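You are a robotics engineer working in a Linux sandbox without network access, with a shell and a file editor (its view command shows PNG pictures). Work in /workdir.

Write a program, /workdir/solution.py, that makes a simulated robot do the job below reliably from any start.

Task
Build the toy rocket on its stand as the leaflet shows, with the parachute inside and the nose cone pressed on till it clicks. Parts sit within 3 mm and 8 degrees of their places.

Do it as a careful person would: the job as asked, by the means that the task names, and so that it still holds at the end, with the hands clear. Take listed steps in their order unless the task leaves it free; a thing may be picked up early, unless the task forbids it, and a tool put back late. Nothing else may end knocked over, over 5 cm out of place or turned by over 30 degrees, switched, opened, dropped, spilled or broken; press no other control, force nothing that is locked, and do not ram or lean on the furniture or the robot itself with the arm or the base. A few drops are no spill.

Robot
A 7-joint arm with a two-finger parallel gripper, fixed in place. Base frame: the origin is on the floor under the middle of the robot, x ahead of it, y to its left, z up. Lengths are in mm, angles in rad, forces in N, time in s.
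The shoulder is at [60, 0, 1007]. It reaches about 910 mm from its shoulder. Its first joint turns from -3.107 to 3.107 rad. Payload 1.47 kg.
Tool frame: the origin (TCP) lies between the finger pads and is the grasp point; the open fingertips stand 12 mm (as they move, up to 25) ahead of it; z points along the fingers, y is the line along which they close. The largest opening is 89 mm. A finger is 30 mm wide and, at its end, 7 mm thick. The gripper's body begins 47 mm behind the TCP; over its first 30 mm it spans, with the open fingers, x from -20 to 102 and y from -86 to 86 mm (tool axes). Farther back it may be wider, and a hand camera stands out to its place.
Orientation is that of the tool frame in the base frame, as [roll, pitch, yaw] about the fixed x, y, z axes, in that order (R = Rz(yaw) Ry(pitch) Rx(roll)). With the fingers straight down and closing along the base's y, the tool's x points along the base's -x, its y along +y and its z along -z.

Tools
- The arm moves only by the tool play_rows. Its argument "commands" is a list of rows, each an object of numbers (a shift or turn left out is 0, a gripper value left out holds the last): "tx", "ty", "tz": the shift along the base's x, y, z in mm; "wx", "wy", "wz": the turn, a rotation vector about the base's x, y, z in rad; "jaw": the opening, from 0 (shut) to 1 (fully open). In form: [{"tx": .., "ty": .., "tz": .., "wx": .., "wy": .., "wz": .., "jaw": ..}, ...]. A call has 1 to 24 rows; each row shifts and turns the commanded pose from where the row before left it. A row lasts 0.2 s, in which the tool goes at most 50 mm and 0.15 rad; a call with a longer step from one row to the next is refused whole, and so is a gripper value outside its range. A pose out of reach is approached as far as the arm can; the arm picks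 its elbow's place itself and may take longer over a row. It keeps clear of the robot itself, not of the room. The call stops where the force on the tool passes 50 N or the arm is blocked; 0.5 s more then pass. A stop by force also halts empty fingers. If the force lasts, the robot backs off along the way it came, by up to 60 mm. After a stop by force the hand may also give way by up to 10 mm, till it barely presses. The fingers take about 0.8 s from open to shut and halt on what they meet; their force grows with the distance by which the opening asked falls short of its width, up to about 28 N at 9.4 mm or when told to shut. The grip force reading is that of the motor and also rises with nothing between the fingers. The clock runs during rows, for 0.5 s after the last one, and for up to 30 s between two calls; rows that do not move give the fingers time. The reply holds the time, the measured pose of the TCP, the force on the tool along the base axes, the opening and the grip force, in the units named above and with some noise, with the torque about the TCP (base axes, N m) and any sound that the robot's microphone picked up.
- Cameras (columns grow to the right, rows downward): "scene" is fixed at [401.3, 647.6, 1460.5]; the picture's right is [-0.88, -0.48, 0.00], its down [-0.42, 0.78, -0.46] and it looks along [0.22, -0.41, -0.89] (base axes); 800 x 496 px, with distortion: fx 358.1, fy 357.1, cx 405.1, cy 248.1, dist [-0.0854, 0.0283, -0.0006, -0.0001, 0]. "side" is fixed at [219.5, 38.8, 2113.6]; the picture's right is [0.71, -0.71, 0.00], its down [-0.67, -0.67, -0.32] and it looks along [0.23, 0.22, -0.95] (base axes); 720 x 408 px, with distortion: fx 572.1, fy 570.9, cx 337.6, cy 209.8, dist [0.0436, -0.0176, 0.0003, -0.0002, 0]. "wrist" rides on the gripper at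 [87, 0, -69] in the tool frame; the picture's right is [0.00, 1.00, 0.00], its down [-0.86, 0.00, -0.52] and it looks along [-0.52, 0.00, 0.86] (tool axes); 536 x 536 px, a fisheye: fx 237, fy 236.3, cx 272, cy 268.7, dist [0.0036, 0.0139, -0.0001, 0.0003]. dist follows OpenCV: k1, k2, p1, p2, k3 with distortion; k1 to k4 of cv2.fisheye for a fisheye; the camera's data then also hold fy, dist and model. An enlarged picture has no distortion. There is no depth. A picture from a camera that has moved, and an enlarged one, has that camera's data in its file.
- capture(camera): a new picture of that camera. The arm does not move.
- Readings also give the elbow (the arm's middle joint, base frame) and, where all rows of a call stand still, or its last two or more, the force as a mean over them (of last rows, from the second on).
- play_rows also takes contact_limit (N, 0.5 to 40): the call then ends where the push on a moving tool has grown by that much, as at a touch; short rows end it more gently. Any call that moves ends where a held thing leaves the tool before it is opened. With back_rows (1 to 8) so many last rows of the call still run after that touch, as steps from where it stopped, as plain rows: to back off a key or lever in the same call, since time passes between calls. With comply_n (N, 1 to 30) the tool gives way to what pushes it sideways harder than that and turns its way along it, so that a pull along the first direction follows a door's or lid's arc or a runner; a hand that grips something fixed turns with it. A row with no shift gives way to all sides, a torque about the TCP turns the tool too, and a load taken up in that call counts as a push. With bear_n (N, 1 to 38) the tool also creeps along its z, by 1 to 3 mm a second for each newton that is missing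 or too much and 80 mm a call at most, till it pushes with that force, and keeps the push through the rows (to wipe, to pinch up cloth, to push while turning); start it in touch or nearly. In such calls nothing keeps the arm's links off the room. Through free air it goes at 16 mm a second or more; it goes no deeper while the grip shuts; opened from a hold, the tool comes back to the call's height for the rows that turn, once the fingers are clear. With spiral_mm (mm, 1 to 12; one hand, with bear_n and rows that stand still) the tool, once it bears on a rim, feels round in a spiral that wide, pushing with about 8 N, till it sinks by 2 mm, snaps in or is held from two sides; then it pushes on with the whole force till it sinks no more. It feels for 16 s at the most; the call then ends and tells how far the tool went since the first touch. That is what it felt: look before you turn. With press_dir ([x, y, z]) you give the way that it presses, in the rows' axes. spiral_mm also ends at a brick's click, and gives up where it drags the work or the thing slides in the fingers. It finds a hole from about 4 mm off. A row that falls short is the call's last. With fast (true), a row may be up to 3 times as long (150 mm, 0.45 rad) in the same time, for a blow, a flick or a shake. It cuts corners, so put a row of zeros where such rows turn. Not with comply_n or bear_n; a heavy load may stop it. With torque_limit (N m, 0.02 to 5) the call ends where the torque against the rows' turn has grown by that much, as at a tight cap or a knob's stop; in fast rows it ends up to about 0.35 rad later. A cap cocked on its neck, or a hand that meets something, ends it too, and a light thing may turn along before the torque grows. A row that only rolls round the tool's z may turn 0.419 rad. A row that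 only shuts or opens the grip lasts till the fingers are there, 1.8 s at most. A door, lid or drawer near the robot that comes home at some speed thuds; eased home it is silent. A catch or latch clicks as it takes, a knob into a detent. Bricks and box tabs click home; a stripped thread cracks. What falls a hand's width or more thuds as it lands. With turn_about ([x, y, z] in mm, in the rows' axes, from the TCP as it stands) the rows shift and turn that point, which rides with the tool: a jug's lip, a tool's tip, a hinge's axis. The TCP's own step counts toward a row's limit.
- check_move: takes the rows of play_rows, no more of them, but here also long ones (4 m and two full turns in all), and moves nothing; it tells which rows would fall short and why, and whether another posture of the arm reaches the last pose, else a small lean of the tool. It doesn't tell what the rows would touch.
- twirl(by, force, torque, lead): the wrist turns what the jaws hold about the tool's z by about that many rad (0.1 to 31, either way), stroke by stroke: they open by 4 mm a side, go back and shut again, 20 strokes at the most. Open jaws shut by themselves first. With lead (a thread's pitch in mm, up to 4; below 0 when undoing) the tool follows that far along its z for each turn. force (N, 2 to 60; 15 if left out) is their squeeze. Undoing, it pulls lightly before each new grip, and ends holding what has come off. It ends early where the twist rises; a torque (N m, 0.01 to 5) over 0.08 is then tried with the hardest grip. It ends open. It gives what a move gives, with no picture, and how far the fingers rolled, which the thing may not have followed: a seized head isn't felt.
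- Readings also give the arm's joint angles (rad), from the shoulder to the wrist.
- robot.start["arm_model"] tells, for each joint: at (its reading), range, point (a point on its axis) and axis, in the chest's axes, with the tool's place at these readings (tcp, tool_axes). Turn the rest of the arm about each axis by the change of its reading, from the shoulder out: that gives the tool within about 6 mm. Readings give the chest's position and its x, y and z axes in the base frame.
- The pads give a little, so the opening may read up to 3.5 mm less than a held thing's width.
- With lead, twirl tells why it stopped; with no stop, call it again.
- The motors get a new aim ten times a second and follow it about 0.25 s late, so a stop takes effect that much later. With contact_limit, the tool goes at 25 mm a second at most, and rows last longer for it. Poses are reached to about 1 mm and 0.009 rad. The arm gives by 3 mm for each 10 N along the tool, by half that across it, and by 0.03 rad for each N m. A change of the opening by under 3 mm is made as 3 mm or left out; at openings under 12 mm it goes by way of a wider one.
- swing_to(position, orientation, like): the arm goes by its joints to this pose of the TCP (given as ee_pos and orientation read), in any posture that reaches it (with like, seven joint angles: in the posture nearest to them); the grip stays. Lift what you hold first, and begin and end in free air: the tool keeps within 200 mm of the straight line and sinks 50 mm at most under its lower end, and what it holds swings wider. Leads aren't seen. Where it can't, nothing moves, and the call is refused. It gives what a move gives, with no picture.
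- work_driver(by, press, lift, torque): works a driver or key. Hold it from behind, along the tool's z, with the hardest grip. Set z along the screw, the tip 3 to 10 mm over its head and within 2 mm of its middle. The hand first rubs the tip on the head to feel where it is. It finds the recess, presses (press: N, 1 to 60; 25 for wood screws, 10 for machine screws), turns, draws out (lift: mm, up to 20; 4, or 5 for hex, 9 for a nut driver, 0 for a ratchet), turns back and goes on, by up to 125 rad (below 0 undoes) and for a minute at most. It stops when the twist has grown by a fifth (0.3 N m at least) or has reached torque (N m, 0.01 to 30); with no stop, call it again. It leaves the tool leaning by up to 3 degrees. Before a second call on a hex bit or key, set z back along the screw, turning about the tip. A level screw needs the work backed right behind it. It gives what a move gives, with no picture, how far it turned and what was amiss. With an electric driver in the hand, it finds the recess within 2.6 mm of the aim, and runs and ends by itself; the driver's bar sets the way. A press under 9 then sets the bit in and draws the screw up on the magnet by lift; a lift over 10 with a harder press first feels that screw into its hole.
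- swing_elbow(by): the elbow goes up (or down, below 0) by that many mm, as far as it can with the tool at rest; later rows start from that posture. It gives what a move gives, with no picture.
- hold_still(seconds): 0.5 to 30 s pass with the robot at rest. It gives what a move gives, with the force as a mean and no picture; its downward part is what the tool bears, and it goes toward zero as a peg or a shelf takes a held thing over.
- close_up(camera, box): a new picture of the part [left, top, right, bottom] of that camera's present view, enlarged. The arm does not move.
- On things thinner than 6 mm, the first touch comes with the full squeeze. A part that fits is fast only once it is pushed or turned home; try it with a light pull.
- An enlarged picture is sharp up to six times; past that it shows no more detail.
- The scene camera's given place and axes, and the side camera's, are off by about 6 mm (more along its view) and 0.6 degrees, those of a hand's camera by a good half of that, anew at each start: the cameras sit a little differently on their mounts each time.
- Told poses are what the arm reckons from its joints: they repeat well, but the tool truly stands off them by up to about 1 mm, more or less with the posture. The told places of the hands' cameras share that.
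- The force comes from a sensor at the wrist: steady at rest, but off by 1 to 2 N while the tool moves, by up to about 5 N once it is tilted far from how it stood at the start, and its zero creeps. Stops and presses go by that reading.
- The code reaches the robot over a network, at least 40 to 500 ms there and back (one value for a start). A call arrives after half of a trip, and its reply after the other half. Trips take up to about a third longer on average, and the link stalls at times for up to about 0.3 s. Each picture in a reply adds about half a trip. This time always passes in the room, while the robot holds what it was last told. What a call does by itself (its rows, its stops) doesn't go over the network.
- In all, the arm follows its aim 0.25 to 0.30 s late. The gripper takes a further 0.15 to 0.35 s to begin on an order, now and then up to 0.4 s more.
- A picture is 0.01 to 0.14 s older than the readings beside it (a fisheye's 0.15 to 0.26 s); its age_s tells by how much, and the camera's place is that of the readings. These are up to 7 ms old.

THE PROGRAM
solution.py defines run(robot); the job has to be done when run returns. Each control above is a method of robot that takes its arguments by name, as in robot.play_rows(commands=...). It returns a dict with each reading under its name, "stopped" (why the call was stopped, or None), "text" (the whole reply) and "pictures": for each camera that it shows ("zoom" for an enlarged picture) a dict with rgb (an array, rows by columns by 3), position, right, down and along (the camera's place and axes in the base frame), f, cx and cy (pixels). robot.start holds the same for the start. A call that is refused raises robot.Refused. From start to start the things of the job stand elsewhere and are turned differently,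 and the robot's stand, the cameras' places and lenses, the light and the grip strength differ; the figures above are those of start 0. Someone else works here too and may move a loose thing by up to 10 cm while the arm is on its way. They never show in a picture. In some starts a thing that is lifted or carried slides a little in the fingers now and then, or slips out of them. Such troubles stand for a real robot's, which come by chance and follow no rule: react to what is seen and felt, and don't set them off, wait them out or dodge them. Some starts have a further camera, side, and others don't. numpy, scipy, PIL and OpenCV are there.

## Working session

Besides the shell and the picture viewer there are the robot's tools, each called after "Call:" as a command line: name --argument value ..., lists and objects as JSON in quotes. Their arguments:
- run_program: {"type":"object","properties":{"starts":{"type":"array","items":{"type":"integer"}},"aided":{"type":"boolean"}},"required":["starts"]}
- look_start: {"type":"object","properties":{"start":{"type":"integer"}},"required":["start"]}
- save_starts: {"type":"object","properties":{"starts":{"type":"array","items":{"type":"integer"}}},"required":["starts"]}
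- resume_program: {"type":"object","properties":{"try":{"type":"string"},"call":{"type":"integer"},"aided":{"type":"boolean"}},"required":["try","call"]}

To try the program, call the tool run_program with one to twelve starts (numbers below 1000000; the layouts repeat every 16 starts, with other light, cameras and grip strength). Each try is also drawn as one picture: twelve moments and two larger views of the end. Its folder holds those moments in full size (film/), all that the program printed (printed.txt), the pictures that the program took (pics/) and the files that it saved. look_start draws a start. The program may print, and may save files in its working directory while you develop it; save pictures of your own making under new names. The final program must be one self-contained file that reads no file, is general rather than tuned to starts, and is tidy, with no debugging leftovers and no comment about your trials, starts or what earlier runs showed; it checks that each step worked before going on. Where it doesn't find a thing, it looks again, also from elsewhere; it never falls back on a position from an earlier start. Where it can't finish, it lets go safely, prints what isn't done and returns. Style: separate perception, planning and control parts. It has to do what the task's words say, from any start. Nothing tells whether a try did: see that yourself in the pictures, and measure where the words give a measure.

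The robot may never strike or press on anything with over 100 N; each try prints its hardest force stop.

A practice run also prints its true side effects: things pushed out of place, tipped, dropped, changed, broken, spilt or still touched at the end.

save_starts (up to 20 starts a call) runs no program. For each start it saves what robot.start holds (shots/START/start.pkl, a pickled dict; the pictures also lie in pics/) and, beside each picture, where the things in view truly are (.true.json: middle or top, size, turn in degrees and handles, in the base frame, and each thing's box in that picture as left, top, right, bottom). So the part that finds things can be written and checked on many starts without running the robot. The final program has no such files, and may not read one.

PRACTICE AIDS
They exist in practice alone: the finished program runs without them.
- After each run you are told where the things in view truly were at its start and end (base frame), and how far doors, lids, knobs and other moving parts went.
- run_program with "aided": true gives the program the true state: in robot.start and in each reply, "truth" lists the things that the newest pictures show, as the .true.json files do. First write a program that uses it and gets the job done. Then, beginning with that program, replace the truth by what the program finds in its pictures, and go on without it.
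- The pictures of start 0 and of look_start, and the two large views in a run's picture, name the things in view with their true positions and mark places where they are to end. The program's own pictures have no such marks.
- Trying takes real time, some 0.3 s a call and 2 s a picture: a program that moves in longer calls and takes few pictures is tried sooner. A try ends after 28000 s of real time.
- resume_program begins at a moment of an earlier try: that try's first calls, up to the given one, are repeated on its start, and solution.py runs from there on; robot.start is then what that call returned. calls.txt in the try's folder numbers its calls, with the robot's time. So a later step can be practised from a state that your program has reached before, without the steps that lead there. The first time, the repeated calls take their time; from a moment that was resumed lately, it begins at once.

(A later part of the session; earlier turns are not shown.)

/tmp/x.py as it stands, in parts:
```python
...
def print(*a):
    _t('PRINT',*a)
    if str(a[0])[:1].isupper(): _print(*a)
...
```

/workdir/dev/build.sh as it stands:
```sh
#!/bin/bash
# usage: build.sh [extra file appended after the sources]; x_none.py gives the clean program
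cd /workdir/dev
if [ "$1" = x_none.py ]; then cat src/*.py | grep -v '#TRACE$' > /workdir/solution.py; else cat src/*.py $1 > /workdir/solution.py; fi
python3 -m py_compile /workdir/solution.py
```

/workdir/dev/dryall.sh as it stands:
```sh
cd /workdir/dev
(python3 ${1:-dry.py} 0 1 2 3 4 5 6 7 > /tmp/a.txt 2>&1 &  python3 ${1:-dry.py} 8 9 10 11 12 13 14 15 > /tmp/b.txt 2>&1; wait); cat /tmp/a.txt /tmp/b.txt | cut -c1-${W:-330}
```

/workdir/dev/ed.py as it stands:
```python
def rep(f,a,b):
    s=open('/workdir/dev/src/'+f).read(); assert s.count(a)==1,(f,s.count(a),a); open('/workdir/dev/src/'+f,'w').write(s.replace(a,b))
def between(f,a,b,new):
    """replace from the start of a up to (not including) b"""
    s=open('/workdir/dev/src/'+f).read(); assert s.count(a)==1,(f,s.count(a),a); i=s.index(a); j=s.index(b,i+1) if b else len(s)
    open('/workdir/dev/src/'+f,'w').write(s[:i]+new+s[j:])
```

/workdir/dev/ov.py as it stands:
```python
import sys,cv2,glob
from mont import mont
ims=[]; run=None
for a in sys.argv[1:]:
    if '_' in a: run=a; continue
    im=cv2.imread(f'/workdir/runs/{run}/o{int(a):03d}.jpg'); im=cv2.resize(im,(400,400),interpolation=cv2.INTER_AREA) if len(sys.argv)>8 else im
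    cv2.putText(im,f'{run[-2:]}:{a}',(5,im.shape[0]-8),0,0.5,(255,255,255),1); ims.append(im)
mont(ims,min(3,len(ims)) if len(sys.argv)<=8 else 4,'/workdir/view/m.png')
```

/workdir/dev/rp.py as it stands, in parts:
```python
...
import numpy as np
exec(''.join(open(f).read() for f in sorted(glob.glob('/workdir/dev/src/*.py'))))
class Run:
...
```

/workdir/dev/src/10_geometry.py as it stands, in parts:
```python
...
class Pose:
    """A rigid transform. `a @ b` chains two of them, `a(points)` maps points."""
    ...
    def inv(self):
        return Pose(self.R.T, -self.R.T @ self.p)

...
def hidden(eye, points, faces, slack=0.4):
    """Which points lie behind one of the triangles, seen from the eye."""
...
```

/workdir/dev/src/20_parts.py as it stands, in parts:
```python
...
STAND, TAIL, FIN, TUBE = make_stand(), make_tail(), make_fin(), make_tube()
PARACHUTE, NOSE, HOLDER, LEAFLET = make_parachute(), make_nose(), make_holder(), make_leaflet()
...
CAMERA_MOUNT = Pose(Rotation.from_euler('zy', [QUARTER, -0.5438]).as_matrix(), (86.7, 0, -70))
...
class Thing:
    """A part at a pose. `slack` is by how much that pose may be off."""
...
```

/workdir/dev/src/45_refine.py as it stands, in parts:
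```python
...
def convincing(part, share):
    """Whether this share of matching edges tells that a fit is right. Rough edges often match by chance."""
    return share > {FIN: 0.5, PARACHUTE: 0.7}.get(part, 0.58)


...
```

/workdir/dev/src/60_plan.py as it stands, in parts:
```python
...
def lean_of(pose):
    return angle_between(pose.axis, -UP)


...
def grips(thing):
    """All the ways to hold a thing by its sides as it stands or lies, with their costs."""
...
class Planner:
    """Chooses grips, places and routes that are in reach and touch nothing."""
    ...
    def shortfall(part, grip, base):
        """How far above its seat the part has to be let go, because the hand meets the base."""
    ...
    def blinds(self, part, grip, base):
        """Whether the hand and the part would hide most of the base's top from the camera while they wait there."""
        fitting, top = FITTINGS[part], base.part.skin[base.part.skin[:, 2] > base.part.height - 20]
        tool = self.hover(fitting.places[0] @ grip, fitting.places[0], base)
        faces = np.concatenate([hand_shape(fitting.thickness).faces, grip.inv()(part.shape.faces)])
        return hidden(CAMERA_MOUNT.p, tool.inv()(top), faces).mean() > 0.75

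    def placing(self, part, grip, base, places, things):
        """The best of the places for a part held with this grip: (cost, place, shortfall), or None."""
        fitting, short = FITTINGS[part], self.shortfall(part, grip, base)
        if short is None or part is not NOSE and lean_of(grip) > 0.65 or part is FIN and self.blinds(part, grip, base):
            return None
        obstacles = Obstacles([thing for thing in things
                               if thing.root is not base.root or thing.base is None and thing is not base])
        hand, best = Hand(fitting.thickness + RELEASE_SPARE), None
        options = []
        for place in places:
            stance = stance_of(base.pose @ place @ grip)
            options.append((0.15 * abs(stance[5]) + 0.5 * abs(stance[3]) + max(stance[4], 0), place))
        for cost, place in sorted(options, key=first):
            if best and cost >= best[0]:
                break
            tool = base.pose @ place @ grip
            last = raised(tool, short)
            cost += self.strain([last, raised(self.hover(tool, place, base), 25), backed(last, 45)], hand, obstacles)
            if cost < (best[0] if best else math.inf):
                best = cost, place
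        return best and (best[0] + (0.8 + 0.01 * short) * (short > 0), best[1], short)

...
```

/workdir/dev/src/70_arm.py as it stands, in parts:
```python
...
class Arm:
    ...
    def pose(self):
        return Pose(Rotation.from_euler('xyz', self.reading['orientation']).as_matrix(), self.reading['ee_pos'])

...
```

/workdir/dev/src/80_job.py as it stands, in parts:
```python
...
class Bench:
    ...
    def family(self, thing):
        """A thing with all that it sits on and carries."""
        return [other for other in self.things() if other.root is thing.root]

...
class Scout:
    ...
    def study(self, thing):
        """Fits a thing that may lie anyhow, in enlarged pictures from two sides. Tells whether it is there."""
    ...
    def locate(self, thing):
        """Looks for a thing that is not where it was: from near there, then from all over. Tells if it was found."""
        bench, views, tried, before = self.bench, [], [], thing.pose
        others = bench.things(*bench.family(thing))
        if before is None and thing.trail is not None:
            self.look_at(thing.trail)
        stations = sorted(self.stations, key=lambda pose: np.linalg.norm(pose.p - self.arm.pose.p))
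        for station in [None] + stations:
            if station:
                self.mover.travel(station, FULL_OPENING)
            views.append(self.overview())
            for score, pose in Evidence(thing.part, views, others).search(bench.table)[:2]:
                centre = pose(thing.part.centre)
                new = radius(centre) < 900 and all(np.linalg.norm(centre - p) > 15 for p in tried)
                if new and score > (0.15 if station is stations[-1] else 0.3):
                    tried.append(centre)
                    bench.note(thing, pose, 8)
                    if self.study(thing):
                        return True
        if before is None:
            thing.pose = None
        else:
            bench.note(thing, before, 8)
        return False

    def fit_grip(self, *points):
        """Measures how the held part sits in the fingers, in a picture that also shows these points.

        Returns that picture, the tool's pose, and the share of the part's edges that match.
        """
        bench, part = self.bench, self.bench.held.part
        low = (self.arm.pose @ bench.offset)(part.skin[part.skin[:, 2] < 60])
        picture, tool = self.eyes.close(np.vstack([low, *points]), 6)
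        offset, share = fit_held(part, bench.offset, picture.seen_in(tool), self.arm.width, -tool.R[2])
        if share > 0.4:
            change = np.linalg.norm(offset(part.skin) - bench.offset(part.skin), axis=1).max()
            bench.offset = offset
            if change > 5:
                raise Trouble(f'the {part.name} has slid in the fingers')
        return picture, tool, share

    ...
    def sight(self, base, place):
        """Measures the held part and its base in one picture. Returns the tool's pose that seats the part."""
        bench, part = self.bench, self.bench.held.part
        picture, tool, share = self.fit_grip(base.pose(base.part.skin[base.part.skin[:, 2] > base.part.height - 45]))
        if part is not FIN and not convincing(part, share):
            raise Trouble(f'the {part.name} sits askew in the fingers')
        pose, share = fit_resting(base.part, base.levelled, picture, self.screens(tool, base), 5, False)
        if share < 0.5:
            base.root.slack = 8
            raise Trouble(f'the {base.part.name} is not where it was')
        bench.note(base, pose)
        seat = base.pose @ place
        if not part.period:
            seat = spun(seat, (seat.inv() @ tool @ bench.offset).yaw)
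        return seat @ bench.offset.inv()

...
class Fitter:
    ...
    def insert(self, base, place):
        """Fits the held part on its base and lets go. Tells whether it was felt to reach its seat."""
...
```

View /workdir/view/m.png

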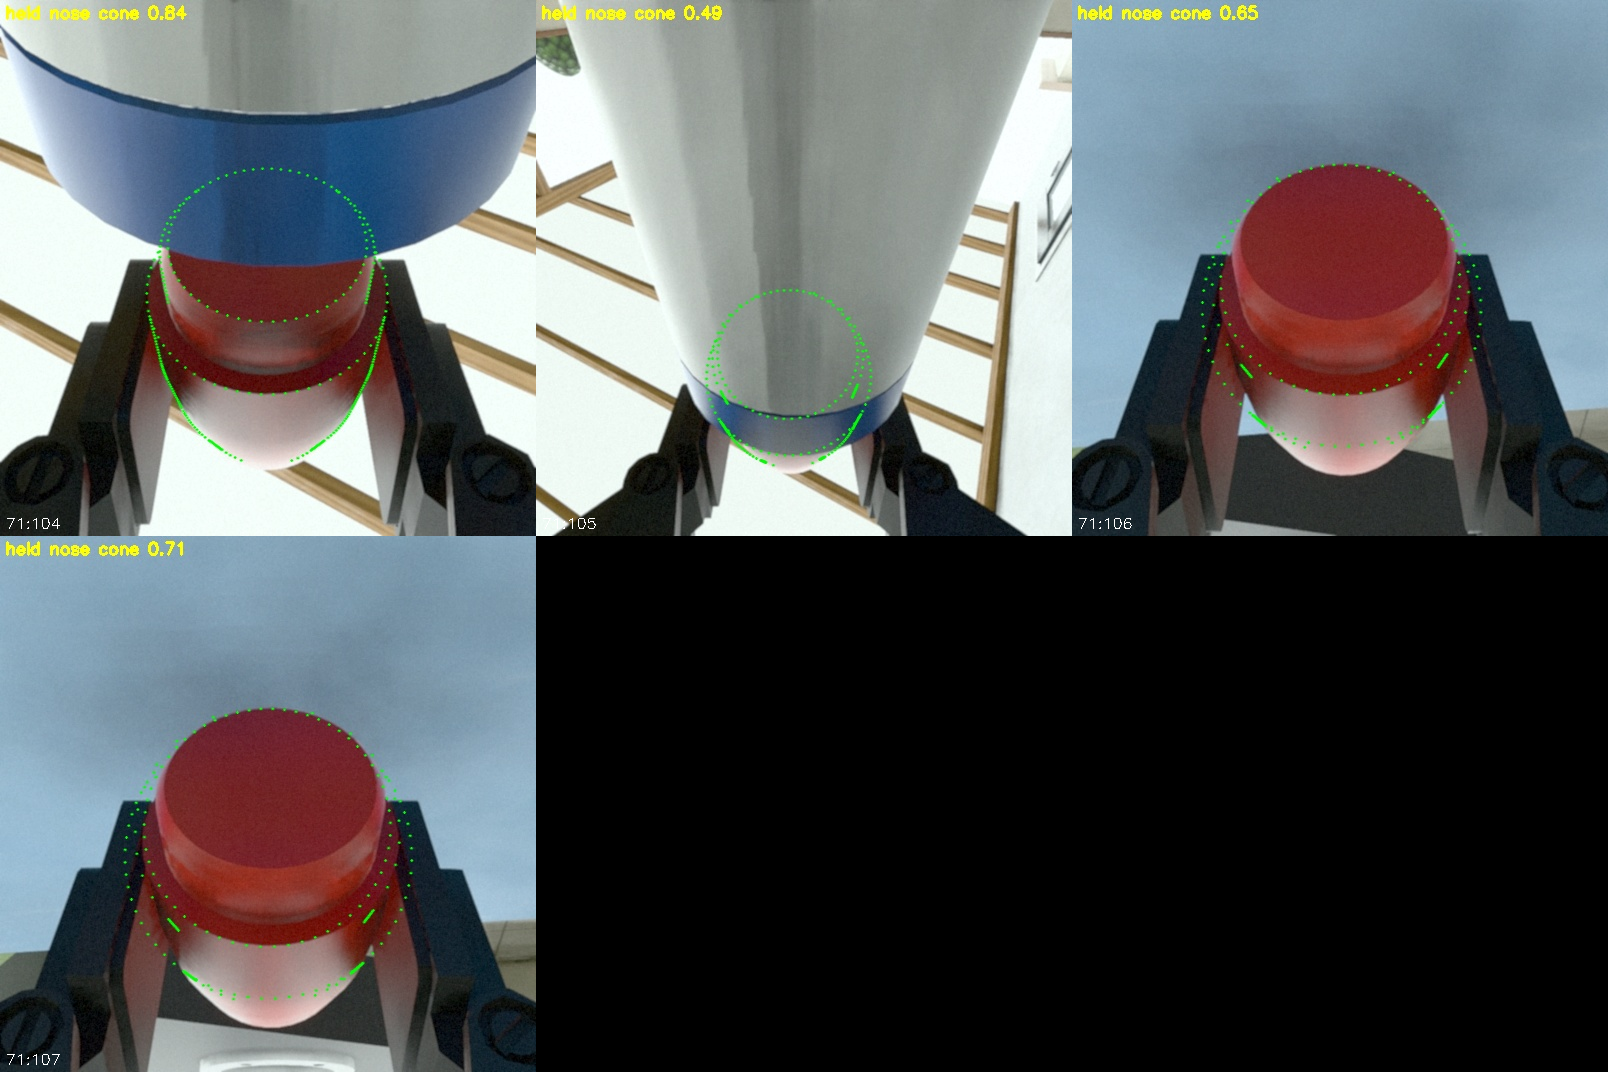

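```bash
cd /workdir/dev && cat > /tmp/e.py <<'EOF'
import sys; sys.path.insert(0,'/workdir/dev')
from ed import rep
rep('60_plan.py','''        """Whether the hand and the part would hide most of the base's top from the camera while they wait there."""
''','''        """Whether the camera would see too little of the base's top while the part waits over it."""
''')
rep('60_plan.py','''        return hidden(CAMERA_MOUNT.p, tool.inv()(top), faces).mean() > 0.75
''','''        sunken = tool(CAMERA_MOUNT.p)[2] < base.part.height + 30
        return sunken or hidden(CAMERA_MOUNT.p, tool.inv()(top), faces).mean() > 0.75
''')
rep('60_plan.py',' or part is FIN and self.blinds(',' or self.blinds(')
rep('80_job.py','''        Returns that picture, the tool's pose, and the share of the part's edges that match.
''','''        Returns that picture, the tool's pose, and whether the part was made out.
''')
rep('80_job.py','''        if share > 0.4:
            change''','''        seen = share > 0.4 if part is FIN else convincing(part, share)
        if seen:
            change''')
rep('80_job.py','return picture, tool, share','return picture, tool, seen')
rep('80_job.py','picture, tool, share = self.fit_grip(','picture, tool, seen = self.fit_grip(')
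rep('80_job.py','''        if part is not FIN and not convincing(part, share):
''','''        if not seen:
''')
rep('80_job.py','''                    if self.study(thing):
                        return True
''','''                    if self.study(thing):
                        if before and np.linalg.norm(thing.pose.p - before.p) > 20:     # no grip was at fault
                            for other in bench.family(thing):
                                other.misses = []
                        return True
''')
EOF
python3 /tmp/e.py; awk 'length>120' src/*.py; grep -n "__len__\|__bool__" src/*.py; cat > /tmp/g.py <<'EOF'
exec(open('/workdir/dev/rp.py').read())
pl=Planner(None)
for part,bp,lying in ((FIN,TAIL,0),(TAIL,STAND,0),(TAIL,STAND,1),(TUBE,TAIL,0),(PARACHUTE,TUBE,0),(NOSE,TUBE,0),(NOSE,TUBE,1)):
    base=Thing(bp,Pose()); res={}
    t=Thing(part,Pose(None,(0,0,740))@part.rests[lying])
    for c,g in grips(t):
        if Planner.shortfall(part,g.shut,base) is None or (part is not NOSE and lean_of(g.shut)>.65): continue
        res.setdefault(round(math.degrees(g.style[3])),set()).add(bool(pl.blinds(part,g.shut,base)))
    print(part.name,lying,'ok',[k for k,v in sorted(res.items()) if v=={False}],'mixed',[k for k,v in sorted(res.items()) if len(v)>1],'blind',[k for k,v in sorted(res.items()) if v=={True}])
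EOF
timeout 500 python3 /tmp/g.py
```

```text
fin 0 ok [0, 6, 12, 18, 24, 30, 36] mixed [-36, -30, -24, -18, -12, -6] blind []
tail section 0 ok [-36, -30, -24, -18, -12, -6, 0, 6, 12, 18, 24, 30, 36] mixed [] blind []
tail section 1 ok [] mixed [] blind []
body tube 0 ok [-36, -30, -24, -18, -12, -6, 0, 6, 12, 18, 24, 30, 36] mixed [] blind []
parachute 0 ok [-36, -30, -24, -18, -12, -6, 0, 6, 12, 18, 24, 30, 36] mixed [] blind []
nose cone 0 ok [-42, -36, -30, -24, -18, -12, -6, 0, 6, 12, 18, 24, 30, 36, 42] mixed [] blind []
nose cone 1 ok [-108, -102, -96, -90, -84, -78, -72, -66, -60, -54, -48, 48] mixed [-120, -114] blind [-126, 54, 60, 66, 72, 78, 84, 90, 96, 102, 108]
```

```bash
cd /workdir/dev && bash build.sh x_none.py && timeout 560 bash dryall.sh 2>&1 | tail -17
```

```text
0 stan 24/24 PUTU620 tail 0/0 finb 0/0 finb 0/0 finb 0/0 finb 6/6 body 0/0 para 0/0 nose 21/78 | 163 calls 14s
1 tail 0/0 finb 0/0 finb 0/0 finb 0/0 finb 0/0 body 0/0 para 0/0 nose 15/84 | 147 calls 17s
2 tail 6/6 finb 6/6 finb 0/0 finb 0/0 finb 0/0 body 0/0 para 0/0 nose 39/60 | 149 calls 17s
3 tail 0/0 finb 0/0 finb 0/0 finb 0/0 finb 0/0 body 0/0 para 0/0 nose 3/102 | 147 calls 13s
4 tail 6/6 finb 6/6 finb 6/6 finb 6/6 finb 6/6 body 0/0 para 0/0 nose 21/78 | 152 calls 19s
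5 tail 0/0 finb 0/0 finb 6/6 finb 0/0 finb 0/0 body 0/0 para 0/0 nose 21/78 | 145 calls 14s
6 tail 0/0 finb 6/6 finb 6/6 finb 6/6 finb 6/6 body 0/0 para 0/0 nose 15/84 | 151 calls 13s
7 tail 0/0 finb 0/0 finb 0/0 finb 0/0 finb 6/6 body 0/0 para 0/0 nose 9/90 | 148 calls 10s
8 tail 0/0 finb 0/0 finb 0/0 finb 0/0 finb 6/6 body 0/0 para 0/0 nose 21/78 | 147 calls 17s
9 tail 6/6 finb 18/18 push finb 6/6 finb 6/6 finb 0/0 body 0/0 para 6/6 nose 27/72 | 159 calls 14s
10 tail 0/0 finb 3/0 finb 2/0 finb 0/0 finb 6/6 body 0/0 para 0/0 nose 39/60 | 152 calls 16s
11 tail 0/0 finb 0/0 finb 0/0 finb 0/0 finb 6/6 body 0/0 para 6/6 nose 39/60 | 144 calls 19s
12 tail 0/0 finb 0/0 finb 0/0 finb 0/0 finb 6/6 body 0/0 para 12/12 nose 9/90 | 142 calls 17s
13 tail 0/0 finb 12/12 push finb 6/6 finb 6/6 finT 0/0 body 0/0 para 0/0 nose 3/96 | 158 calls 15s
14 tail 0/0 finb 6/6 finb 0/0 finb 0/0 finb 6/6 body 0/0 para 0/0 nose 21/78 | 151 calls 12s
15 tail 0/0 finb 18/18 push finb 6/6 finb 0/0 finb 0/0 body 0/0 para 0/0 nose 9/90 | 161 calls 10s
```

```bash
cd /workdir/dev && cp ../solution.py bak/clean_033.py && cp -r src bak/src_033 && bash build.sh x_dbg.py && grep -c "MISLED\|DROPPED" ../solution.py
```

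```text
0
```

Call:
run_program --starts '[76,77,78,79,80,81,82,83,84,85,89,90]'

```text
start 76: the program ran to its end; ended at 477 s after 300 calls; force stops 0; side effects: none; picture: runs/033_start76/film.png
truly, at the start (base frame, mm): rocket stand middle [536.0, -94.0, 768.0], turned 4.0 degrees; tail section middle [346.0, 241.0, 776.0], turned -15.0 degrees; rocket fin middle [427.0, -248.0, 778.0], turned -82.0 degrees; rocket fin middle [490.0, -240.0, 778.0], turned -82.0 degrees; rocket fin middle [438.0, -332.0, 778.0], turned -82.0 degrees; rocket fin middle [502.0, -323.0, 778.0], turned -82.0 degrees; body tube middle [415.0, 182.0, 787.0], turned -30.0 degrees; rolled parachute middle [321.0, 17.0, 771.0], turned -21.0 degrees; nose cone middle [414.0, -5.0, 759.0], turned -85.0 degrees; fin holder middle [464.0, -284.0, 752.0], turned -82.0 degrees; leaflet middle [780.0, -208.0, 873.0], turned -81.0 degrees
truly, at the end (base frame, mm): rocket stand middle [536.0, -94.0, 768.0], turned 4.0 degrees; tail section middle [536.0, -94.0, 802.0], turned -87.0 degrees; rocket fin middle [572.0, -92.0, 795.0], turned 3.0 degrees; rocket fin middle [534.0, -58.0, 795.0], turned 93.0 degrees; rocket fin middle [539.0, -130.0, 795.0], turned -87.0 degrees; rocket fin middle [500.0, -96.0, 795.0], turned -177.0 degrees; body tube middle [536.0, -94.0, 869.0], turned -71.0 degrees; rolled parachute middle [537.0, -93.0, 871.0], turned -33.0 degrees; nose cone middle [536.0, -94.0, 942.0], turned 154.0 degrees; fin holder middle [464.0, -284.0, 752.0], turned -82.0 degrees; leaflet middle [780.0, -208.0, 873.0], turned -81.0 degrees
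The rocket is built.

start 77: the program ran to its end; ended at 804 s after 432 calls; force stops 0; side effects: none; picture: runs/033_start77/film.png
truly, at the start (base frame, mm): rocket stand middle [488.0, 422.0, 768.0], turned -36.0 degrees; tail section middle [543.0, 124.0, 776.0], turned -52.0 degrees; rocket fin middle [700.0, 63.0, 778.0], turned -7.0 degrees; rocket fin middle [708.0, 126.0, 778.0], turned -7.0 degrees; rocket fin middle [783.0, 52.0, 778.0], turned -7.0 degrees; rocket fin middle [792.0, 115.0, 778.0], turned -7.0 degrees; body tube middle [554.0, 237.0, 787.0], turned -1.0 degrees; rolled parachute middle [359.0, 393.0, 771.0], turned -137.0 degrees; nose cone middle [651.0, 369.0, 760.0], turned -83.0 degrees; fin holder middle [745.0, 89.0, 752.0], turned -7.0 degrees
truly, at the end (base frame, mm): rocket stand middle [488.0, 422.0, 768.0], turned -36.0 degrees; tail section middle [488.0, 422.0, 802.0], turned -36.0 degrees; rocket fin middle [518.0, 401.0, 795.0], turned -36.0 degrees; rocket fin middle [459.0, 444.0, 795.0], turned 144.0 degrees; rocket fin middle [467.0, 393.0, 795.0], turned -126.0 degrees; rocket fin middle [509.0, 452.0, 796.0], turned 54.0 degrees; body tube middle [488.0, 423.0, 869.0], turned 7.0 degrees; rolled parachute middle [489.0, 423.0, 871.0], turned -155.0 degrees; nose cone middle [488.0, 423.0, 942.0], turned -98.0 degrees
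Trying again: the fin slipped out of the fingers
Trying again: the fin slipped out of the fingers
The rocket is built.

start 78: the program ran to its end; ended at 934 s after 467 calls; force stops 0; side effects: none; picture: runs/033_start78/film.png
truly, at the start (base frame, mm): rocket stand middle [438.0, 527.0, 768.0], turned -30.0 degrees; tail section middle [556.0, 288.0, 776.0], turned 172.0 degrees; rocket fin middle [636.0, 214.0, 778.0], turned -53.0 degrees; rocket fin middle [687.0, 252.0, 778.0], turned -53.0 degrees; rocket fin middle [686.0, 147.0, 778.0], turned -53.0 degrees; rocket fin middle [737.0, 185.0, 778.0], turned -53.0 degrees; body tube middle [184.0, 424.0, 787.0], turned -148.0 degrees; rolled parachute middle [590.0, 423.0, 771.0], turned 168.0 degrees; nose cone middle [369.0, 383.0, 759.0], turned -155.0 degrees; fin holder middle [686.0, 201.0, 752.0], turned -53.0 degrees
truly, at the end (base frame, mm): rocket stand middle [438.0, 527.0, 768.0], turned -30.0 degrees; tail section middle [438.0, 527.0, 802.0], turned -120.0 degrees; rocket fin middle [634.0, 212.0, 778.0], turned -53.0 degrees; rocket fin middle [407.0, 545.0, 795.0], turned 149.0 degrees; rocket fin middle [684.0, 146.0, 778.0], turned -53.0 degrees; rocket fin middle [421.0, 495.0, 795.0], turned -120.0 degrees; body tube middle [184.0, 424.0, 787.0], turned -148.0 degrees; rolled parachute middle [590.0, 423.0, 771.0], turned 168.0 degrees; nose cone middle [369.0, 383.0, 759.0], turned -155.0 degrees; fin holder middle [684.0, 199.0, 752.0], turned -53.0 degrees
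Trying again: the tail section slipped out of the fingers
Trying again: the body tube is not where it was
Trying again: the body tube is not where it was
Trying again: the body tube is not where it was
Trying again: the body tube is not where it was
Trying again: the body tube is not where it was
Trying again: the body tube is not where it was
Trying again: the body tube is not where it was
Trying again: the body tube is not where it was
Trying again: the body tube is not where it was
Trying again: the body tube is not where it was
Trying again: the body tube is not where it was
Trying again: the body tube is not where it was
Trying again: the body tube is not where it was
Trying again: the body tube is not where it was
Trying again: the body tube is not where it was
Trying again: the body tube is not where it was
Trying again: the body tube is not where it was
Trying again: the body tube is not where it was
Trying again: the body tube is not where it was
Trying again: the body tube is not where it was
Trying again: the body tube is not where it was
Trying again: the body tube is not where it was
Trying again: the body tube is not where it was
Trying again: the body tube is not where it was
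Trying again: the body tube is not where it was
Trying again: the body tube is not where it was
Trying again: the body tube is not where it was
Trying again: the body tube is not where it was
Trying again: the body tube is not where it was
Giving up: the body tube is not where it was
Not fitted: fin, fin, body tube, parachute, nose cone

start 79: the program ran to its end; ended at 523 s after 324 calls; force stops 0; side effects: none; picture: runs/033_start79/film.png
truly, at the start (base frame, mm): rocket stand middle [501.0, 162.0, 768.0], turned -123.0 degrees; tail section middle [334.0, 277.0, 776.0], turned 177.0 degrees; rocket fin middle [707.0, 15.0, 778.0], turned -45.0 degrees; rocket fin middle [752.0, 60.0, 778.0], turned -45.0 degrees; rocket fin middle [766.0, -44.0, 778.0], turned -45.0 degrees; rocket fin middle [811.0, 1.0, 778.0], turned -45.0 degrees; body tube middle [297.0, 478.0, 787.0], turned 110.0 degrees; rolled parachute middle [455.0, 356.0, 771.0], turned -117.0 degrees; nose cone middle [557.0, 347.0, 760.0], turned -22.0 degrees
truly, at the end (base frame, mm): rocket stand middle [501.0, 162.0, 768.0], turned -123.0 degrees; tail section middle [501.0, 162.0, 802.0], turned 146.0 degrees; rocket fin middle [521.0, 192.0, 795.0], turned 56.0 degrees; rocket fin middle [531.0, 142.0, 795.0], turned -34.0 degrees; rocket fin middle [471.0, 182.0, 795.0], turned 146.0 degrees; rocket fin middle [480.0, 132.0, 795.0], turned -124.0 degrees; body tube middle [501.0, 162.0, 869.0], turned 75.0 degrees; rolled parachute middle [503.0, 163.0, 871.0], turned -137.0 degrees; nose cone middle [501.0, 162.0, 942.0], turned -176.0 degrees; fin holder middle [758.0, 8.0, 752.0], turned -45.0 degrees
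The rocket is built.

start 80: the program ran to its end; ended at 563 s after 309 calls; force stops 0; side effects: none; picture: runs/033_start80/film.png
truly, at the start (base frame, mm): rocket stand middle [438.0, 677.0, 768.0], turned 8.0 degrees; tail section middle [432.0, 241.0, 776.0], turned -119.0 degrees; rocket fin middle [606.0, 178.0, 778.0], turned -47.0 degrees; rocket fin middle [653.0, 221.0, 778.0], turned -47.0 degrees; rocket fin middle [663.0, 116.0, 778.0], turned -47.0 degrees; rocket fin middle [710.0, 159.0, 778.0], turned -47.0 degrees; body tube middle [422.0, 502.0, 787.0], turned 139.0 degrees; rolled parachute middle [336.0, 565.0, 771.0], turned 167.0 degrees; nose cone middle [309.0, 334.0, 759.0], turned -97.0 degrees
truly, at the end (base frame, mm): rocket stand middle [195.0, 607.0, 768.0], turned 8.0 degrees; tail section middle [195.0, 607.0, 802.0], turned -83.0 degrees; rocket fin middle [191.0, 643.0, 795.0], turned 97.0 degrees; rocket fin middle [159.0, 603.0, 795.0], turned -173.0 degrees; rocket fin middle [231.0, 611.0, 796.0], turned 7.0 degrees; rocket fin middle [199.0, 571.0, 795.0], turned -83.0 degrees; body tube middle [195.0, 607.0, 869.0], turned 161.0 degrees; rolled parachute middle [196.0, 608.0, 871.0], turned -175.0 degrees; nose cone middle [195.0, 607.0, 942.0], turned -84.0 degrees
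The rocket is built.

start 81: the program ran to its end; ended at 561 s after 321 calls; force stops 0; side effects: none; picture: runs/033_start81/film.png
truly, at the start (base frame, mm): rocket stand middle [426.0, 325.0, 768.0], turned -51.0 degrees; tail section middle [332.0, 397.0, 776.0], turned 64.0 degrees; rocket fin middle [538.0, 145.0, 778.0], turned -49.0 degrees; rocket fin middle [587.0, 187.0, 778.0], turned -49.0 degrees; rocket fin middle [594.0, 82.0, 778.0], turned -49.0 degrees; rocket fin middle [642.0, 124.0, 778.0], turned -49.0 degrees; body tube middle [342.0, 571.0, 787.0], turned 151.0 degrees; rolled parachute middle [226.0, 427.0, 771.0], turned 74.0 degrees; nose cone middle [245.0, 522.0, 759.0], turned -64.0 degrees; fin holder middle [589.0, 136.0, 752.0], turned -49.0 degrees
truly, at the end (base frame, mm): rocket stand middle [426.0, 325.0, 768.0], turned -51.0 degrees; tail section middle [426.0, 325.0, 802.0], turned 39.0 degrees; rocket fin middle [403.0, 354.0, 796.0], turned 129.0 degrees; rocket fin middle [398.0, 302.0, 795.0], turned -141.0 degrees; rocket fin middle [449.0, 297.0, 795.0], turned -51.0 degrees; rocket fin middle [454.0, 348.0, 796.0], turned 39.0 degrees; body tube middle [426.0, 325.0, 869.0], turned 130.0 degrees; rolled parachute middle [425.0, 325.0, 871.0], turned 37.0 degrees; nose cone middle [426.0, 325.0, 942.0], turned -115.0 degrees; leaflet middle [626.0, 458.0, 873.0], turned -59.0 degrees; fin holder middle [589.0, 135.0, 752.0], turned -49.0 degrees
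Trying again: the fin slipped out of the fingers
The rocket is built.

start 82: the program ran to its end; ended at 522 s after 349 calls; force stops 0; side effects: none; picture: runs/033_start82/film.png
truly, at the start (base frame, mm): rocket stand middle [443.0, 303.0, 768.0], turned 43.0 degrees; tail section middle [256.0, 251.0, 776.0], turned 65.0 degrees; rocket fin middle [614.0, 217.0, 778.0], turned -17.0 degrees; rocket fin middle [633.0, 279.0, 778.0], turned -17.0 degrees; rocket fin middle [694.0, 192.0, 778.0], turned -17.0 degrees; rocket fin middle [713.0, 253.0, 778.0], turned -17.0 degrees; body tube middle [328.0, 528.0, 787.0], turned -157.0 degrees; rolled parachute middle [299.0, 461.0, 771.0], turned -3.0 degrees; nose cone middle [216.0, 375.0, 759.0], turned -51.0 degrees
truly, at the end (base frame, mm): rocket stand middle [443.0, 303.0, 768.0], turned 43.0 degrees; tail section middle [443.0, 303.0, 802.0], turned 43.0 degrees; rocket fin middle [470.0, 328.0, 796.0], turned 43.0 degrees; rocket fin middle [468.0, 277.0, 795.0], turned -47.0 degrees; rocket fin middle [418.0, 330.0, 795.0], turned 133.0 degrees; rocket fin middle [417.0, 278.0, 795.0], turned -137.0 degrees; body tube middle [443.0, 303.0, 869.0], turned -174.0 degrees; rolled parachute middle [446.0, 303.0, 871.0], turned -18.0 degrees; nose cone middle [443.0, 303.0, 942.0], turned 149.0 degrees; fin holder middle [663.0, 236.0, 752.0], turned -17.0 degrees; leaflet middle [702.0, 516.0, 873.0], turned -48.0 degrees
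The rocket is built.

start 83: the program ran to its end; ended at 500 s after 289 calls; force stops 0; side effects: none; picture: runs/033_start83/film.png
truly, at the start (base frame, mm): rocket stand middle [473.0, 424.0, 768.0], turned 48.0 degrees; tail section middle [245.0, 431.0, 776.0], turned -156.0 degrees; rocket fin middle [505.0, 102.0, 778.0], turned -50.0 degrees; rocket fin middle [555.0, 142.0, 778.0], turned -50.0 degrees; rocket fin middle [559.0, 37.0, 778.0], turned -50.0 degrees; rocket fin middle [608.0, 78.0, 778.0], turned -50.0 degrees; body tube middle [338.0, 542.0, 787.0], turned 72.0 degrees; rolled parachute middle [590.0, 253.0, 771.0], turned -138.0 degrees; nose cone middle [379.0, 341.0, 759.0], turned -12.0 degrees; fin holder middle [556.0, 90.0, 752.0], turned -50.0 degrees
truly, at the end (base frame, mm): rocket stand middle [473.0, 424.0, 768.0], turned 48.0 degrees; tail section middle [473.0, 423.0, 802.0], turned -134.0 degrees; rocket fin middle [498.0, 450.0, 796.0], turned 46.0 degrees; rocket fin middle [447.0, 449.0, 795.0], turned 136.0 degrees; rocket fin middle [500.0, 399.0, 796.0], turned -42.0 degrees; rocket fin middle [448.0, 397.0, 795.0], turned -134.0 degrees; body tube middle [474.0, 424.0, 869.0], turned 58.0 degrees; rolled parachute middle [474.0, 424.0, 871.0], turned -124.0 degrees; nose cone middle [474.0, 424.0, 942.0], turned -134.0 degrees; fin holder middle [556.0, 90.0, 752.0], turned -50.0 degrees
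The rocket is built.

start 84: the program ran to its end; ended at 479 s after 294 calls; force stops 0; side effects: none; picture: runs/033_start84/film.png
truly, at the start (base frame, mm): rocket stand middle [393.0, -195.0, 768.0], turned -71.0 degrees; tail section middle [361.0, -52.0, 776.0], turned -68.0 degrees; rocket fin middle [443.0, -475.0, 778.0], turned -56.0 degrees; rocket fin middle [496.0, -439.0, 778.0], turned -56.0 degrees; rocket fin middle [489.0, -544.0, 778.0], turned -56.0 degrees; rocket fin middle [543.0, -509.0, 778.0], turned -56.0 degrees; body tube middle [568.0, -165.0, 787.0], turned 9.0 degrees; rolled parachute middle [525.0, 22.0, 771.0], turned -4.0 degrees; nose cone middle [610.0, -40.0, 760.0], turned 84.0 degrees
truly, at the end (base frame, mm): rocket stand middle [393.0, -195.0, 768.0], turned -71.0 degrees; tail section middle [393.0, -195.0, 802.0], turned -71.0 degrees; rocket fin middle [405.0, -229.0, 795.0], turned -71.0 degrees; rocket fin middle [428.0, -184.0, 796.0], turned 17.0 degrees; rocket fin middle [359.0, -206.0, 795.0], turned -161.0 degrees; rocket fin middle [382.0, -161.0, 795.0], turned 109.0 degrees; body tube middle [393.0, -195.0, 869.0], turned -2.0 degrees; rolled parachute middle [394.0, -197.0, 871.0], turned -28.0 degrees; nose cone middle [393.0, -195.0, 942.0], turned 55.0 degrees; fin holder middle [492.0, -491.0, 752.0], turned -57.0 degrees
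The rocket is built.

start 85: the program ran to its end; ended at 555 s after 326 calls; force stops 0; side effects: none; picture: runs/033_start85/film.png
truly, at the start (base frame, mm): rocket stand middle [474.0, 331.0, 768.0], turned -142.0 degrees; tail section middle [383.0, 604.0, 776.0], turned 114.0 degrees; rocket fin middle [516.0, 25.0, 778.0], turned -25.0 degrees; rocket fin middle [542.0, 83.0, 778.0], turned -25.0 degrees; rocket fin middle [592.0, -10.0, 778.0], turned -25.0 degrees; rocket fin middle [619.0, 49.0, 778.0], turned -25.0 degrees; body tube middle [407.0, 464.0, 787.0], turned 100.0 degrees; rolled parachute middle [662.0, 252.0, 771.0], turned 134.0 degrees; nose cone middle [365.0, 262.0, 759.0], turned 131.0 degrees; fin holder middle [566.0, 37.0, 752.0], turned -25.0 degrees
truly, at the end (base frame, mm): rocket stand middle [474.0, 331.0, 768.0], turned -142.0 degrees; tail section middle [474.0, 331.0, 802.0], turned 128.0 degrees; rocket fin middle [502.0, 353.0, 796.0], turned 38.0 degrees; rocket fin middle [451.0, 359.0, 795.0], turned 128.0 degrees; rocket fin middle [496.0, 303.0, 795.0], turned -52.0 degrees; rocket fin middle [445.0, 308.0, 795.0], turned -141.0 degrees; body tube middle [474.0, 331.0, 869.0], turned 78.0 degrees; rolled parachute middle [475.0, 332.0, 871.0], turned 172.0 degrees; nose cone middle [474.0, 331.0, 942.0], turned -155.0 degrees; leaflet middle [655.0, 480.0, 873.0], turned -47.0 degrees; fin holder middle [566.0, 37.0, 752.0], turned -24.0 degrees
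The rocket is built.

start 89: the program ran to its end; ended at 520 s after 329 calls; force stops 0; side effects: none; picture: runs/033_start89/film.png
truly, at the start (base frame, mm): rocket stand middle [598.0, 228.0, 768.0], turned -166.0 degrees; tail section middle [311.0, 374.0, 776.0], turned 8.0 degrees; rocket fin middle [722.0, 44.0, 778.0], turned -60.0 degrees; rocket fin middle [777.0, 76.0, 778.0], turned -60.0 degrees; rocket fin middle [763.0, -29.0, 778.0], turned -60.0 degrees; rocket fin middle [819.0, 3.0, 778.0], turned -60.0 degrees; body tube middle [357.0, 438.0, 787.0], turned -126.0 degrees; rolled parachute middle [492.0, 553.0, 771.0], turned 12.0 degrees; nose cone middle [511.0, 361.0, 759.0], turned -85.0 degrees
truly, at the end (base frame, mm): rocket stand middle [598.0, 228.0, 768.0], turned -166.0 degrees; tail section middle [598.0, 228.0, 802.0], turned 14.0 degrees; rocket fin middle [633.0, 237.0, 795.0], turned 14.0 degrees; rocket fin middle [606.0, 193.0, 795.0], turned -76.0 degrees; rocket fin middle [589.0, 263.0, 795.0], turned 104.0 degrees; rocket fin middle [563.0, 219.0, 795.0], turned -166.0 degrees; body tube middle [598.0, 228.0, 869.0], turned -157.0 degrees; rolled parachute middle [599.0, 229.0, 871.0], turned -5.0 degrees; nose cone middle [598.0, 228.0, 942.0], turned -137.0 degrees
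The rocket is built.

start 90: the program ran to its end; ended at 569 s after 299 calls; force stops 0; side effects: none; picture: runs/033_start90/film.png
truly, at the start (base frame, mm): rocket stand middle [405.0, 414.0, 768.0], turned -115.0 degrees; tail section middle [261.0, 459.0, 776.0], turned -151.0 degrees; rocket fin middle [633.0, 332.0, 778.0], turned -62.0 degrees; rocket fin middle [690.0, 361.0, 778.0], turned -62.0 degrees; rocket fin middle [672.0, 257.0, 778.0], turned -62.0 degrees; rocket fin middle [728.0, 287.0, 778.0], turned -62.0 degrees; body tube middle [317.0, 573.0, 787.0], turned -154.0 degrees; rolled parachute middle [598.0, 215.0, 771.0], turned 100.0 degrees; nose cone middle [569.0, 415.0, 759.0], turned 161.0 degrees; fin holder middle [680.0, 310.0, 752.0], turned -62.0 degrees
truly, at the end (base frame, mm): rocket stand middle [405.0, 414.0, 768.0], turned -115.0 degrees; tail section middle [405.0, 414.0, 802.0], turned 155.0 degrees; rocket fin middle [420.0, 447.0, 796.0], turned 65.0 degrees; rocket fin middle [372.0, 429.0, 795.0], turned 155.0 degrees; rocket fin middle [438.0, 399.0, 795.0], turned -25.0 degrees; rocket fin middle [390.0, 381.0, 795.0], turned -115.0 degrees; body tube middle [406.0, 414.0, 869.0], turned -164.0 degrees; rolled parachute middle [405.0, 416.0, 871.0], turned 132.0 degrees; nose cone middle [406.0, 414.0, 942.0], turned -115.0 degrees
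The rocket is built.
```

```bash
cd /workdir/runs && n=$(grep -n "PRINT.*tube is not where" 033_start78/trace.txt | head -1 | cut -d: -f1); sed -n "$((n-60)),$((n+28))p" 033_start78/trace.txt | grep -v "^#\|>> travel\|inside\|press" | cut -c1-160 | tail -52
```

```text
PRINT fin left -0.65 planned 0.0
>> secure fin
  height o040 fin -1.1 share 0.90
>> advance fin tail section
>> park
>> fetch fin tail section
>> inspect fin holder
  view o041 fin h 0.96/0.7 parac 0.59/1.0 body  0.20/0.8
  fit o042 fin holder share 1.00 at [685.1, 200.5, 741.2] yaw -52.7 axis [-0.0, -0.0, 1.0] moved [-2.0, 0.5, 1.2]
  fit  fin share 1.00 at [620.5, 232.6, 753.2] yaw -52.6 axis [-0.001, -0.001, 1.0] moved [-0.5, 0.7, -0.0]
  fit  fin share 0.20 at [672.2, 276.4, 753.2] yaw -59.0 axis [-0.0, -0.0, 1.0] moved [0.3, 5.7, 0.0]
  fit  fin share 1.00 at [671.4, 165.7, 753.2] yaw -52.6 axis [-0.0, -0.0, 1.0] moved [-0.5, 0.7, 0.0]
  fit  fin share 0.34 at [718.5, 198.1, 753.2] yaw -48.5 axis [-0.0, -0.001, 1.0] moved [-4.4, -5.7, 0.0]
  grip body S 6/84 r625
>> pick body tube
  fit o043 body tube share 0.16 at [637.2, 189.8, 760.7] yaw 131.5 axis [0.637, -0.771, 0.004] moved [4.2, 2.6, -0.0]
PRINT Trying again: the body tube is not where it was
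>> advance fin tail section
>> park
>> fetch fin tail section
>> inspect fin holder
  view o044 fin h 0.97/0.7 parac 0.58/1.0 body  0.21/0.8
  fit o045 fin holder share 1.00 at [684.6, 199.9, 741.2] yaw -52.7 axis [-0.001, 0.0, 1.0] moved [-0.5, -0.7, 1.2]
  fit  fin share 1.00 at [620.0, 232.0, 753.1] yaw -52.6 axis [-0.001, -0.0, 1.0] moved [-0.5, 0.9, -0.0]
  fit  fin share 0.24 at [672.2, 265.7, 753.2] yaw -51.8 axis [-0.001, 0.0, 1.0] moved [0.8, -4.3, -0.0]
  fit  fin share 1.00 at [670.9, 165.1, 753.2] yaw -52.6 axis [-0.001, 0.0, 1.0] moved [-0.6, 0.8, 0.0]
  fit  fin share 0.28 at [718.7, 199.9, 753.2] yaw -43.5 axis [-0.001, 0.0, 1.0] moved [-3.7, -3.3, -0.0]
  grip body S 6/84 r625
>> pick body tube
  fit o046 body tube share 0.10 at [630.3, 181.5, 760.6] yaw 134.3 axis [0.703, -0.711, 0.006] moved [-2.7, -5.6, -0.2]
PRINT Trying again: the body tube is not where it was
>> advance fin tail section
>> park
>> fetch fin tail section
>> inspect fin holder
```

```bash
cd /workdir/runs && sed -n 1,45p 033_start78/trace.txt | grep "search\|view" | cut -c1-170; cd ../dev; grep -n "class Evidence" -A75 src/40_survey.py | cut -d- -f2-; python3 ov.py 033_start78 2 3 4
```

```text
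  view o001
  view o002
  view o003
  view o004
  search fin holder 0.82U[690.0, 205.0] 0.49U[711.0, 173.0] 0.49U[668.0, 236.0]
  search stand 0.91U[440.0, 530.0] 0.35U[440.0, 497.0] 0.27U[593.0, 275.0]
  search nose cone 0.89L[370.0, 385.0] 0.64U[370.0, 396.0] 0.52L[370.0, 418.0]
  search parachute 0.57U[595.0, 426.0] 0.37L[600.0, 435.0] 0.27L[615.0, 219.0]
  search tail section 0.77U[555.0, 290.0] 0.62U[185.0, 425.0] 0.56L[555.0, 291.0]
  search body tube 0.34L[666.0, 153.0] 0.33U[185.0, 421.0] 0.32L[625.0, 205.0]
  view o005 stand 0.84/1.0 nose  0.84/1.0 parac 0.59/1.0 tail  0.84/1.0
  view o007 fin h 0.87/0.6 stand 0.89/1.0 nose  0.83/1.0 parac 0.59/1.0 tail  0.83/1.0 body  0.27/0.8
61:class Evidence:
    """What some overviews tell about one kind of part, leaving out what the other things cover."""

    def __init__(self, part, views, others):
        solids = distractions(part, others)
        self.part, self.pictures = part, [view.picture for view in views]
        share = 0.45 if part is TUBE else 0.65
        self.images = [share * view.colours[part.colour] + (1 - share) * (1 - view.colours['table']) for view in views]
        self.masks = [view.open & ~silhouette(view.picture, solids, 1) for view in views]

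    def score(self, pose):
        """By how much the part's outline holds more of its colour than the surroundings do (up to 1),
        and how many whole outlines' worth of it are in view."""
        solids = Thing(self.part, pose).solids
        inside, around, seen = [], [], 0.0
        for picture, image, mask in zip(self.pictures, self.images, self.masks):
            outline = silhouette(picture, solids)
            inside.append(image[outline & mask])
            around.append(image[silhouette(picture, solids, 6) & ~silhouette(picture, solids, 2) & mask])
            seen += len(inside[-1]) / max(outline.sum(), 1)
        inside, around = np.concatenate(inside), np.concatenate(around)
        return float(inside.sum() / (len(inside) + 40) - (around.sum() + 10) / (len(around) + 20)), seen

    def climb(self, pose):
        """The best score and pose near the given one."""
        best = self.score(pose)[0], pose
        for step in (8, 4):
            trials = [best[1].shifted(step * heading(k * QUARTER)) for k in range(4)]
            best = max([best] + [(self.score(trial)[0], trial) for trial in trials], key=first)
        return best

    def candidates(self, table, step=5.0):
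        """Poses on the table where level cuts through the part hold its colour, and the rims around don't."""
        part = self.part
        grid = plane_grid(np.maximum(table.corners.min(0), -950), np.minimum(table.corners.max(0), 1050), step)
        allowed = table.depth(grid) > max(8, 0.5 * np.ptp(part.skin[:, :2], axis=0).min() - 10)
        half = step * math.ceil((np.linalg.norm((part.skin - part.centre), axis=1).max() + 20) / step)
        patch = plane_grid((-half, -half), (half, half), step)
        for rest in part.rests:
            if rest.axis[2] < 0.9:
                levels, span = [rest(part.centre)[2]], 2 * math.pi
            else:
                levels = [6] if part in (STAND, HOLDER, LEAFLET) else part.height * np.array([0.1, 0.4, 0.7])
                span = part.period if part.period > QUARTER else 0.1
            poses = [Pose.upright(0, 0, TABLE, yaw) @ rest for yaw in np.arange(0, span, 0.13 if half > 100 else 0.26)]
            scores = np.zeros((len(poses), *allowed.shape), np.float32)
            for level in levels:
                cut = blend_views(self.pictures, self.images, self.masks, grid + UP * level)
                for score, pose in zip(scores, poses):
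                    distance = part.distance(pose.inv()(patch + UP * level))
                    inside, around = distance < 0, (distance > 3) & (distance < 17)
                    score += cv2.filter2D(cut, -1, inside / inside.sum() - around / around.sum()) * allowed
            for _ in range(3):
                k, row, column = np.unravel_index(np.argmax(scores), scores.shape)
                yield poses[k].shifted(grid[row, column] * [1, 1, 0])
                scores[:, np.linalg.norm(grid - grid[row, column], axis=-1) < 45] = 0

    def search(self, table):
        """Likely poses of the part with their scores, the best first."""
        rough = sorted(self.candidates(table), key=lambda pose: -self.score(pose)[0])
        return sorted(map(self.climb, rough[:4]), key=lambda entry: -entry[0])


def find_leaflet(views, table):
    """The leaflet's pose, and the share of its outline that lies on edges."""
    sightings = [Sighting(LEAFLET.shape, view.picture) for view in views]
    guesses = []
    for pose in Evidence(LEAFLET, views, []).candidates(table, 10.0):
        centre = pose(LEAFLET.centre)
        facing = 0 if pose.R[:, 0] @ (centre - SHOULDER) > 0 else math.pi
        guesses += [pose.turned(turn(UP * (facing + angle)), centre) for angle in np.arange(-4, 5) * 0.035]
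    guesses = best_matches(sightings, guesses, 60, np.eye(3)[:2])[:3]
    fits = [fit_pose(sightings, guess, guess, [10, 10, 0.5, 0.001, 0.001, 0.03], (5, 4, 3, 2)) for guess in guesses]
    return max(fits, key=second)
```

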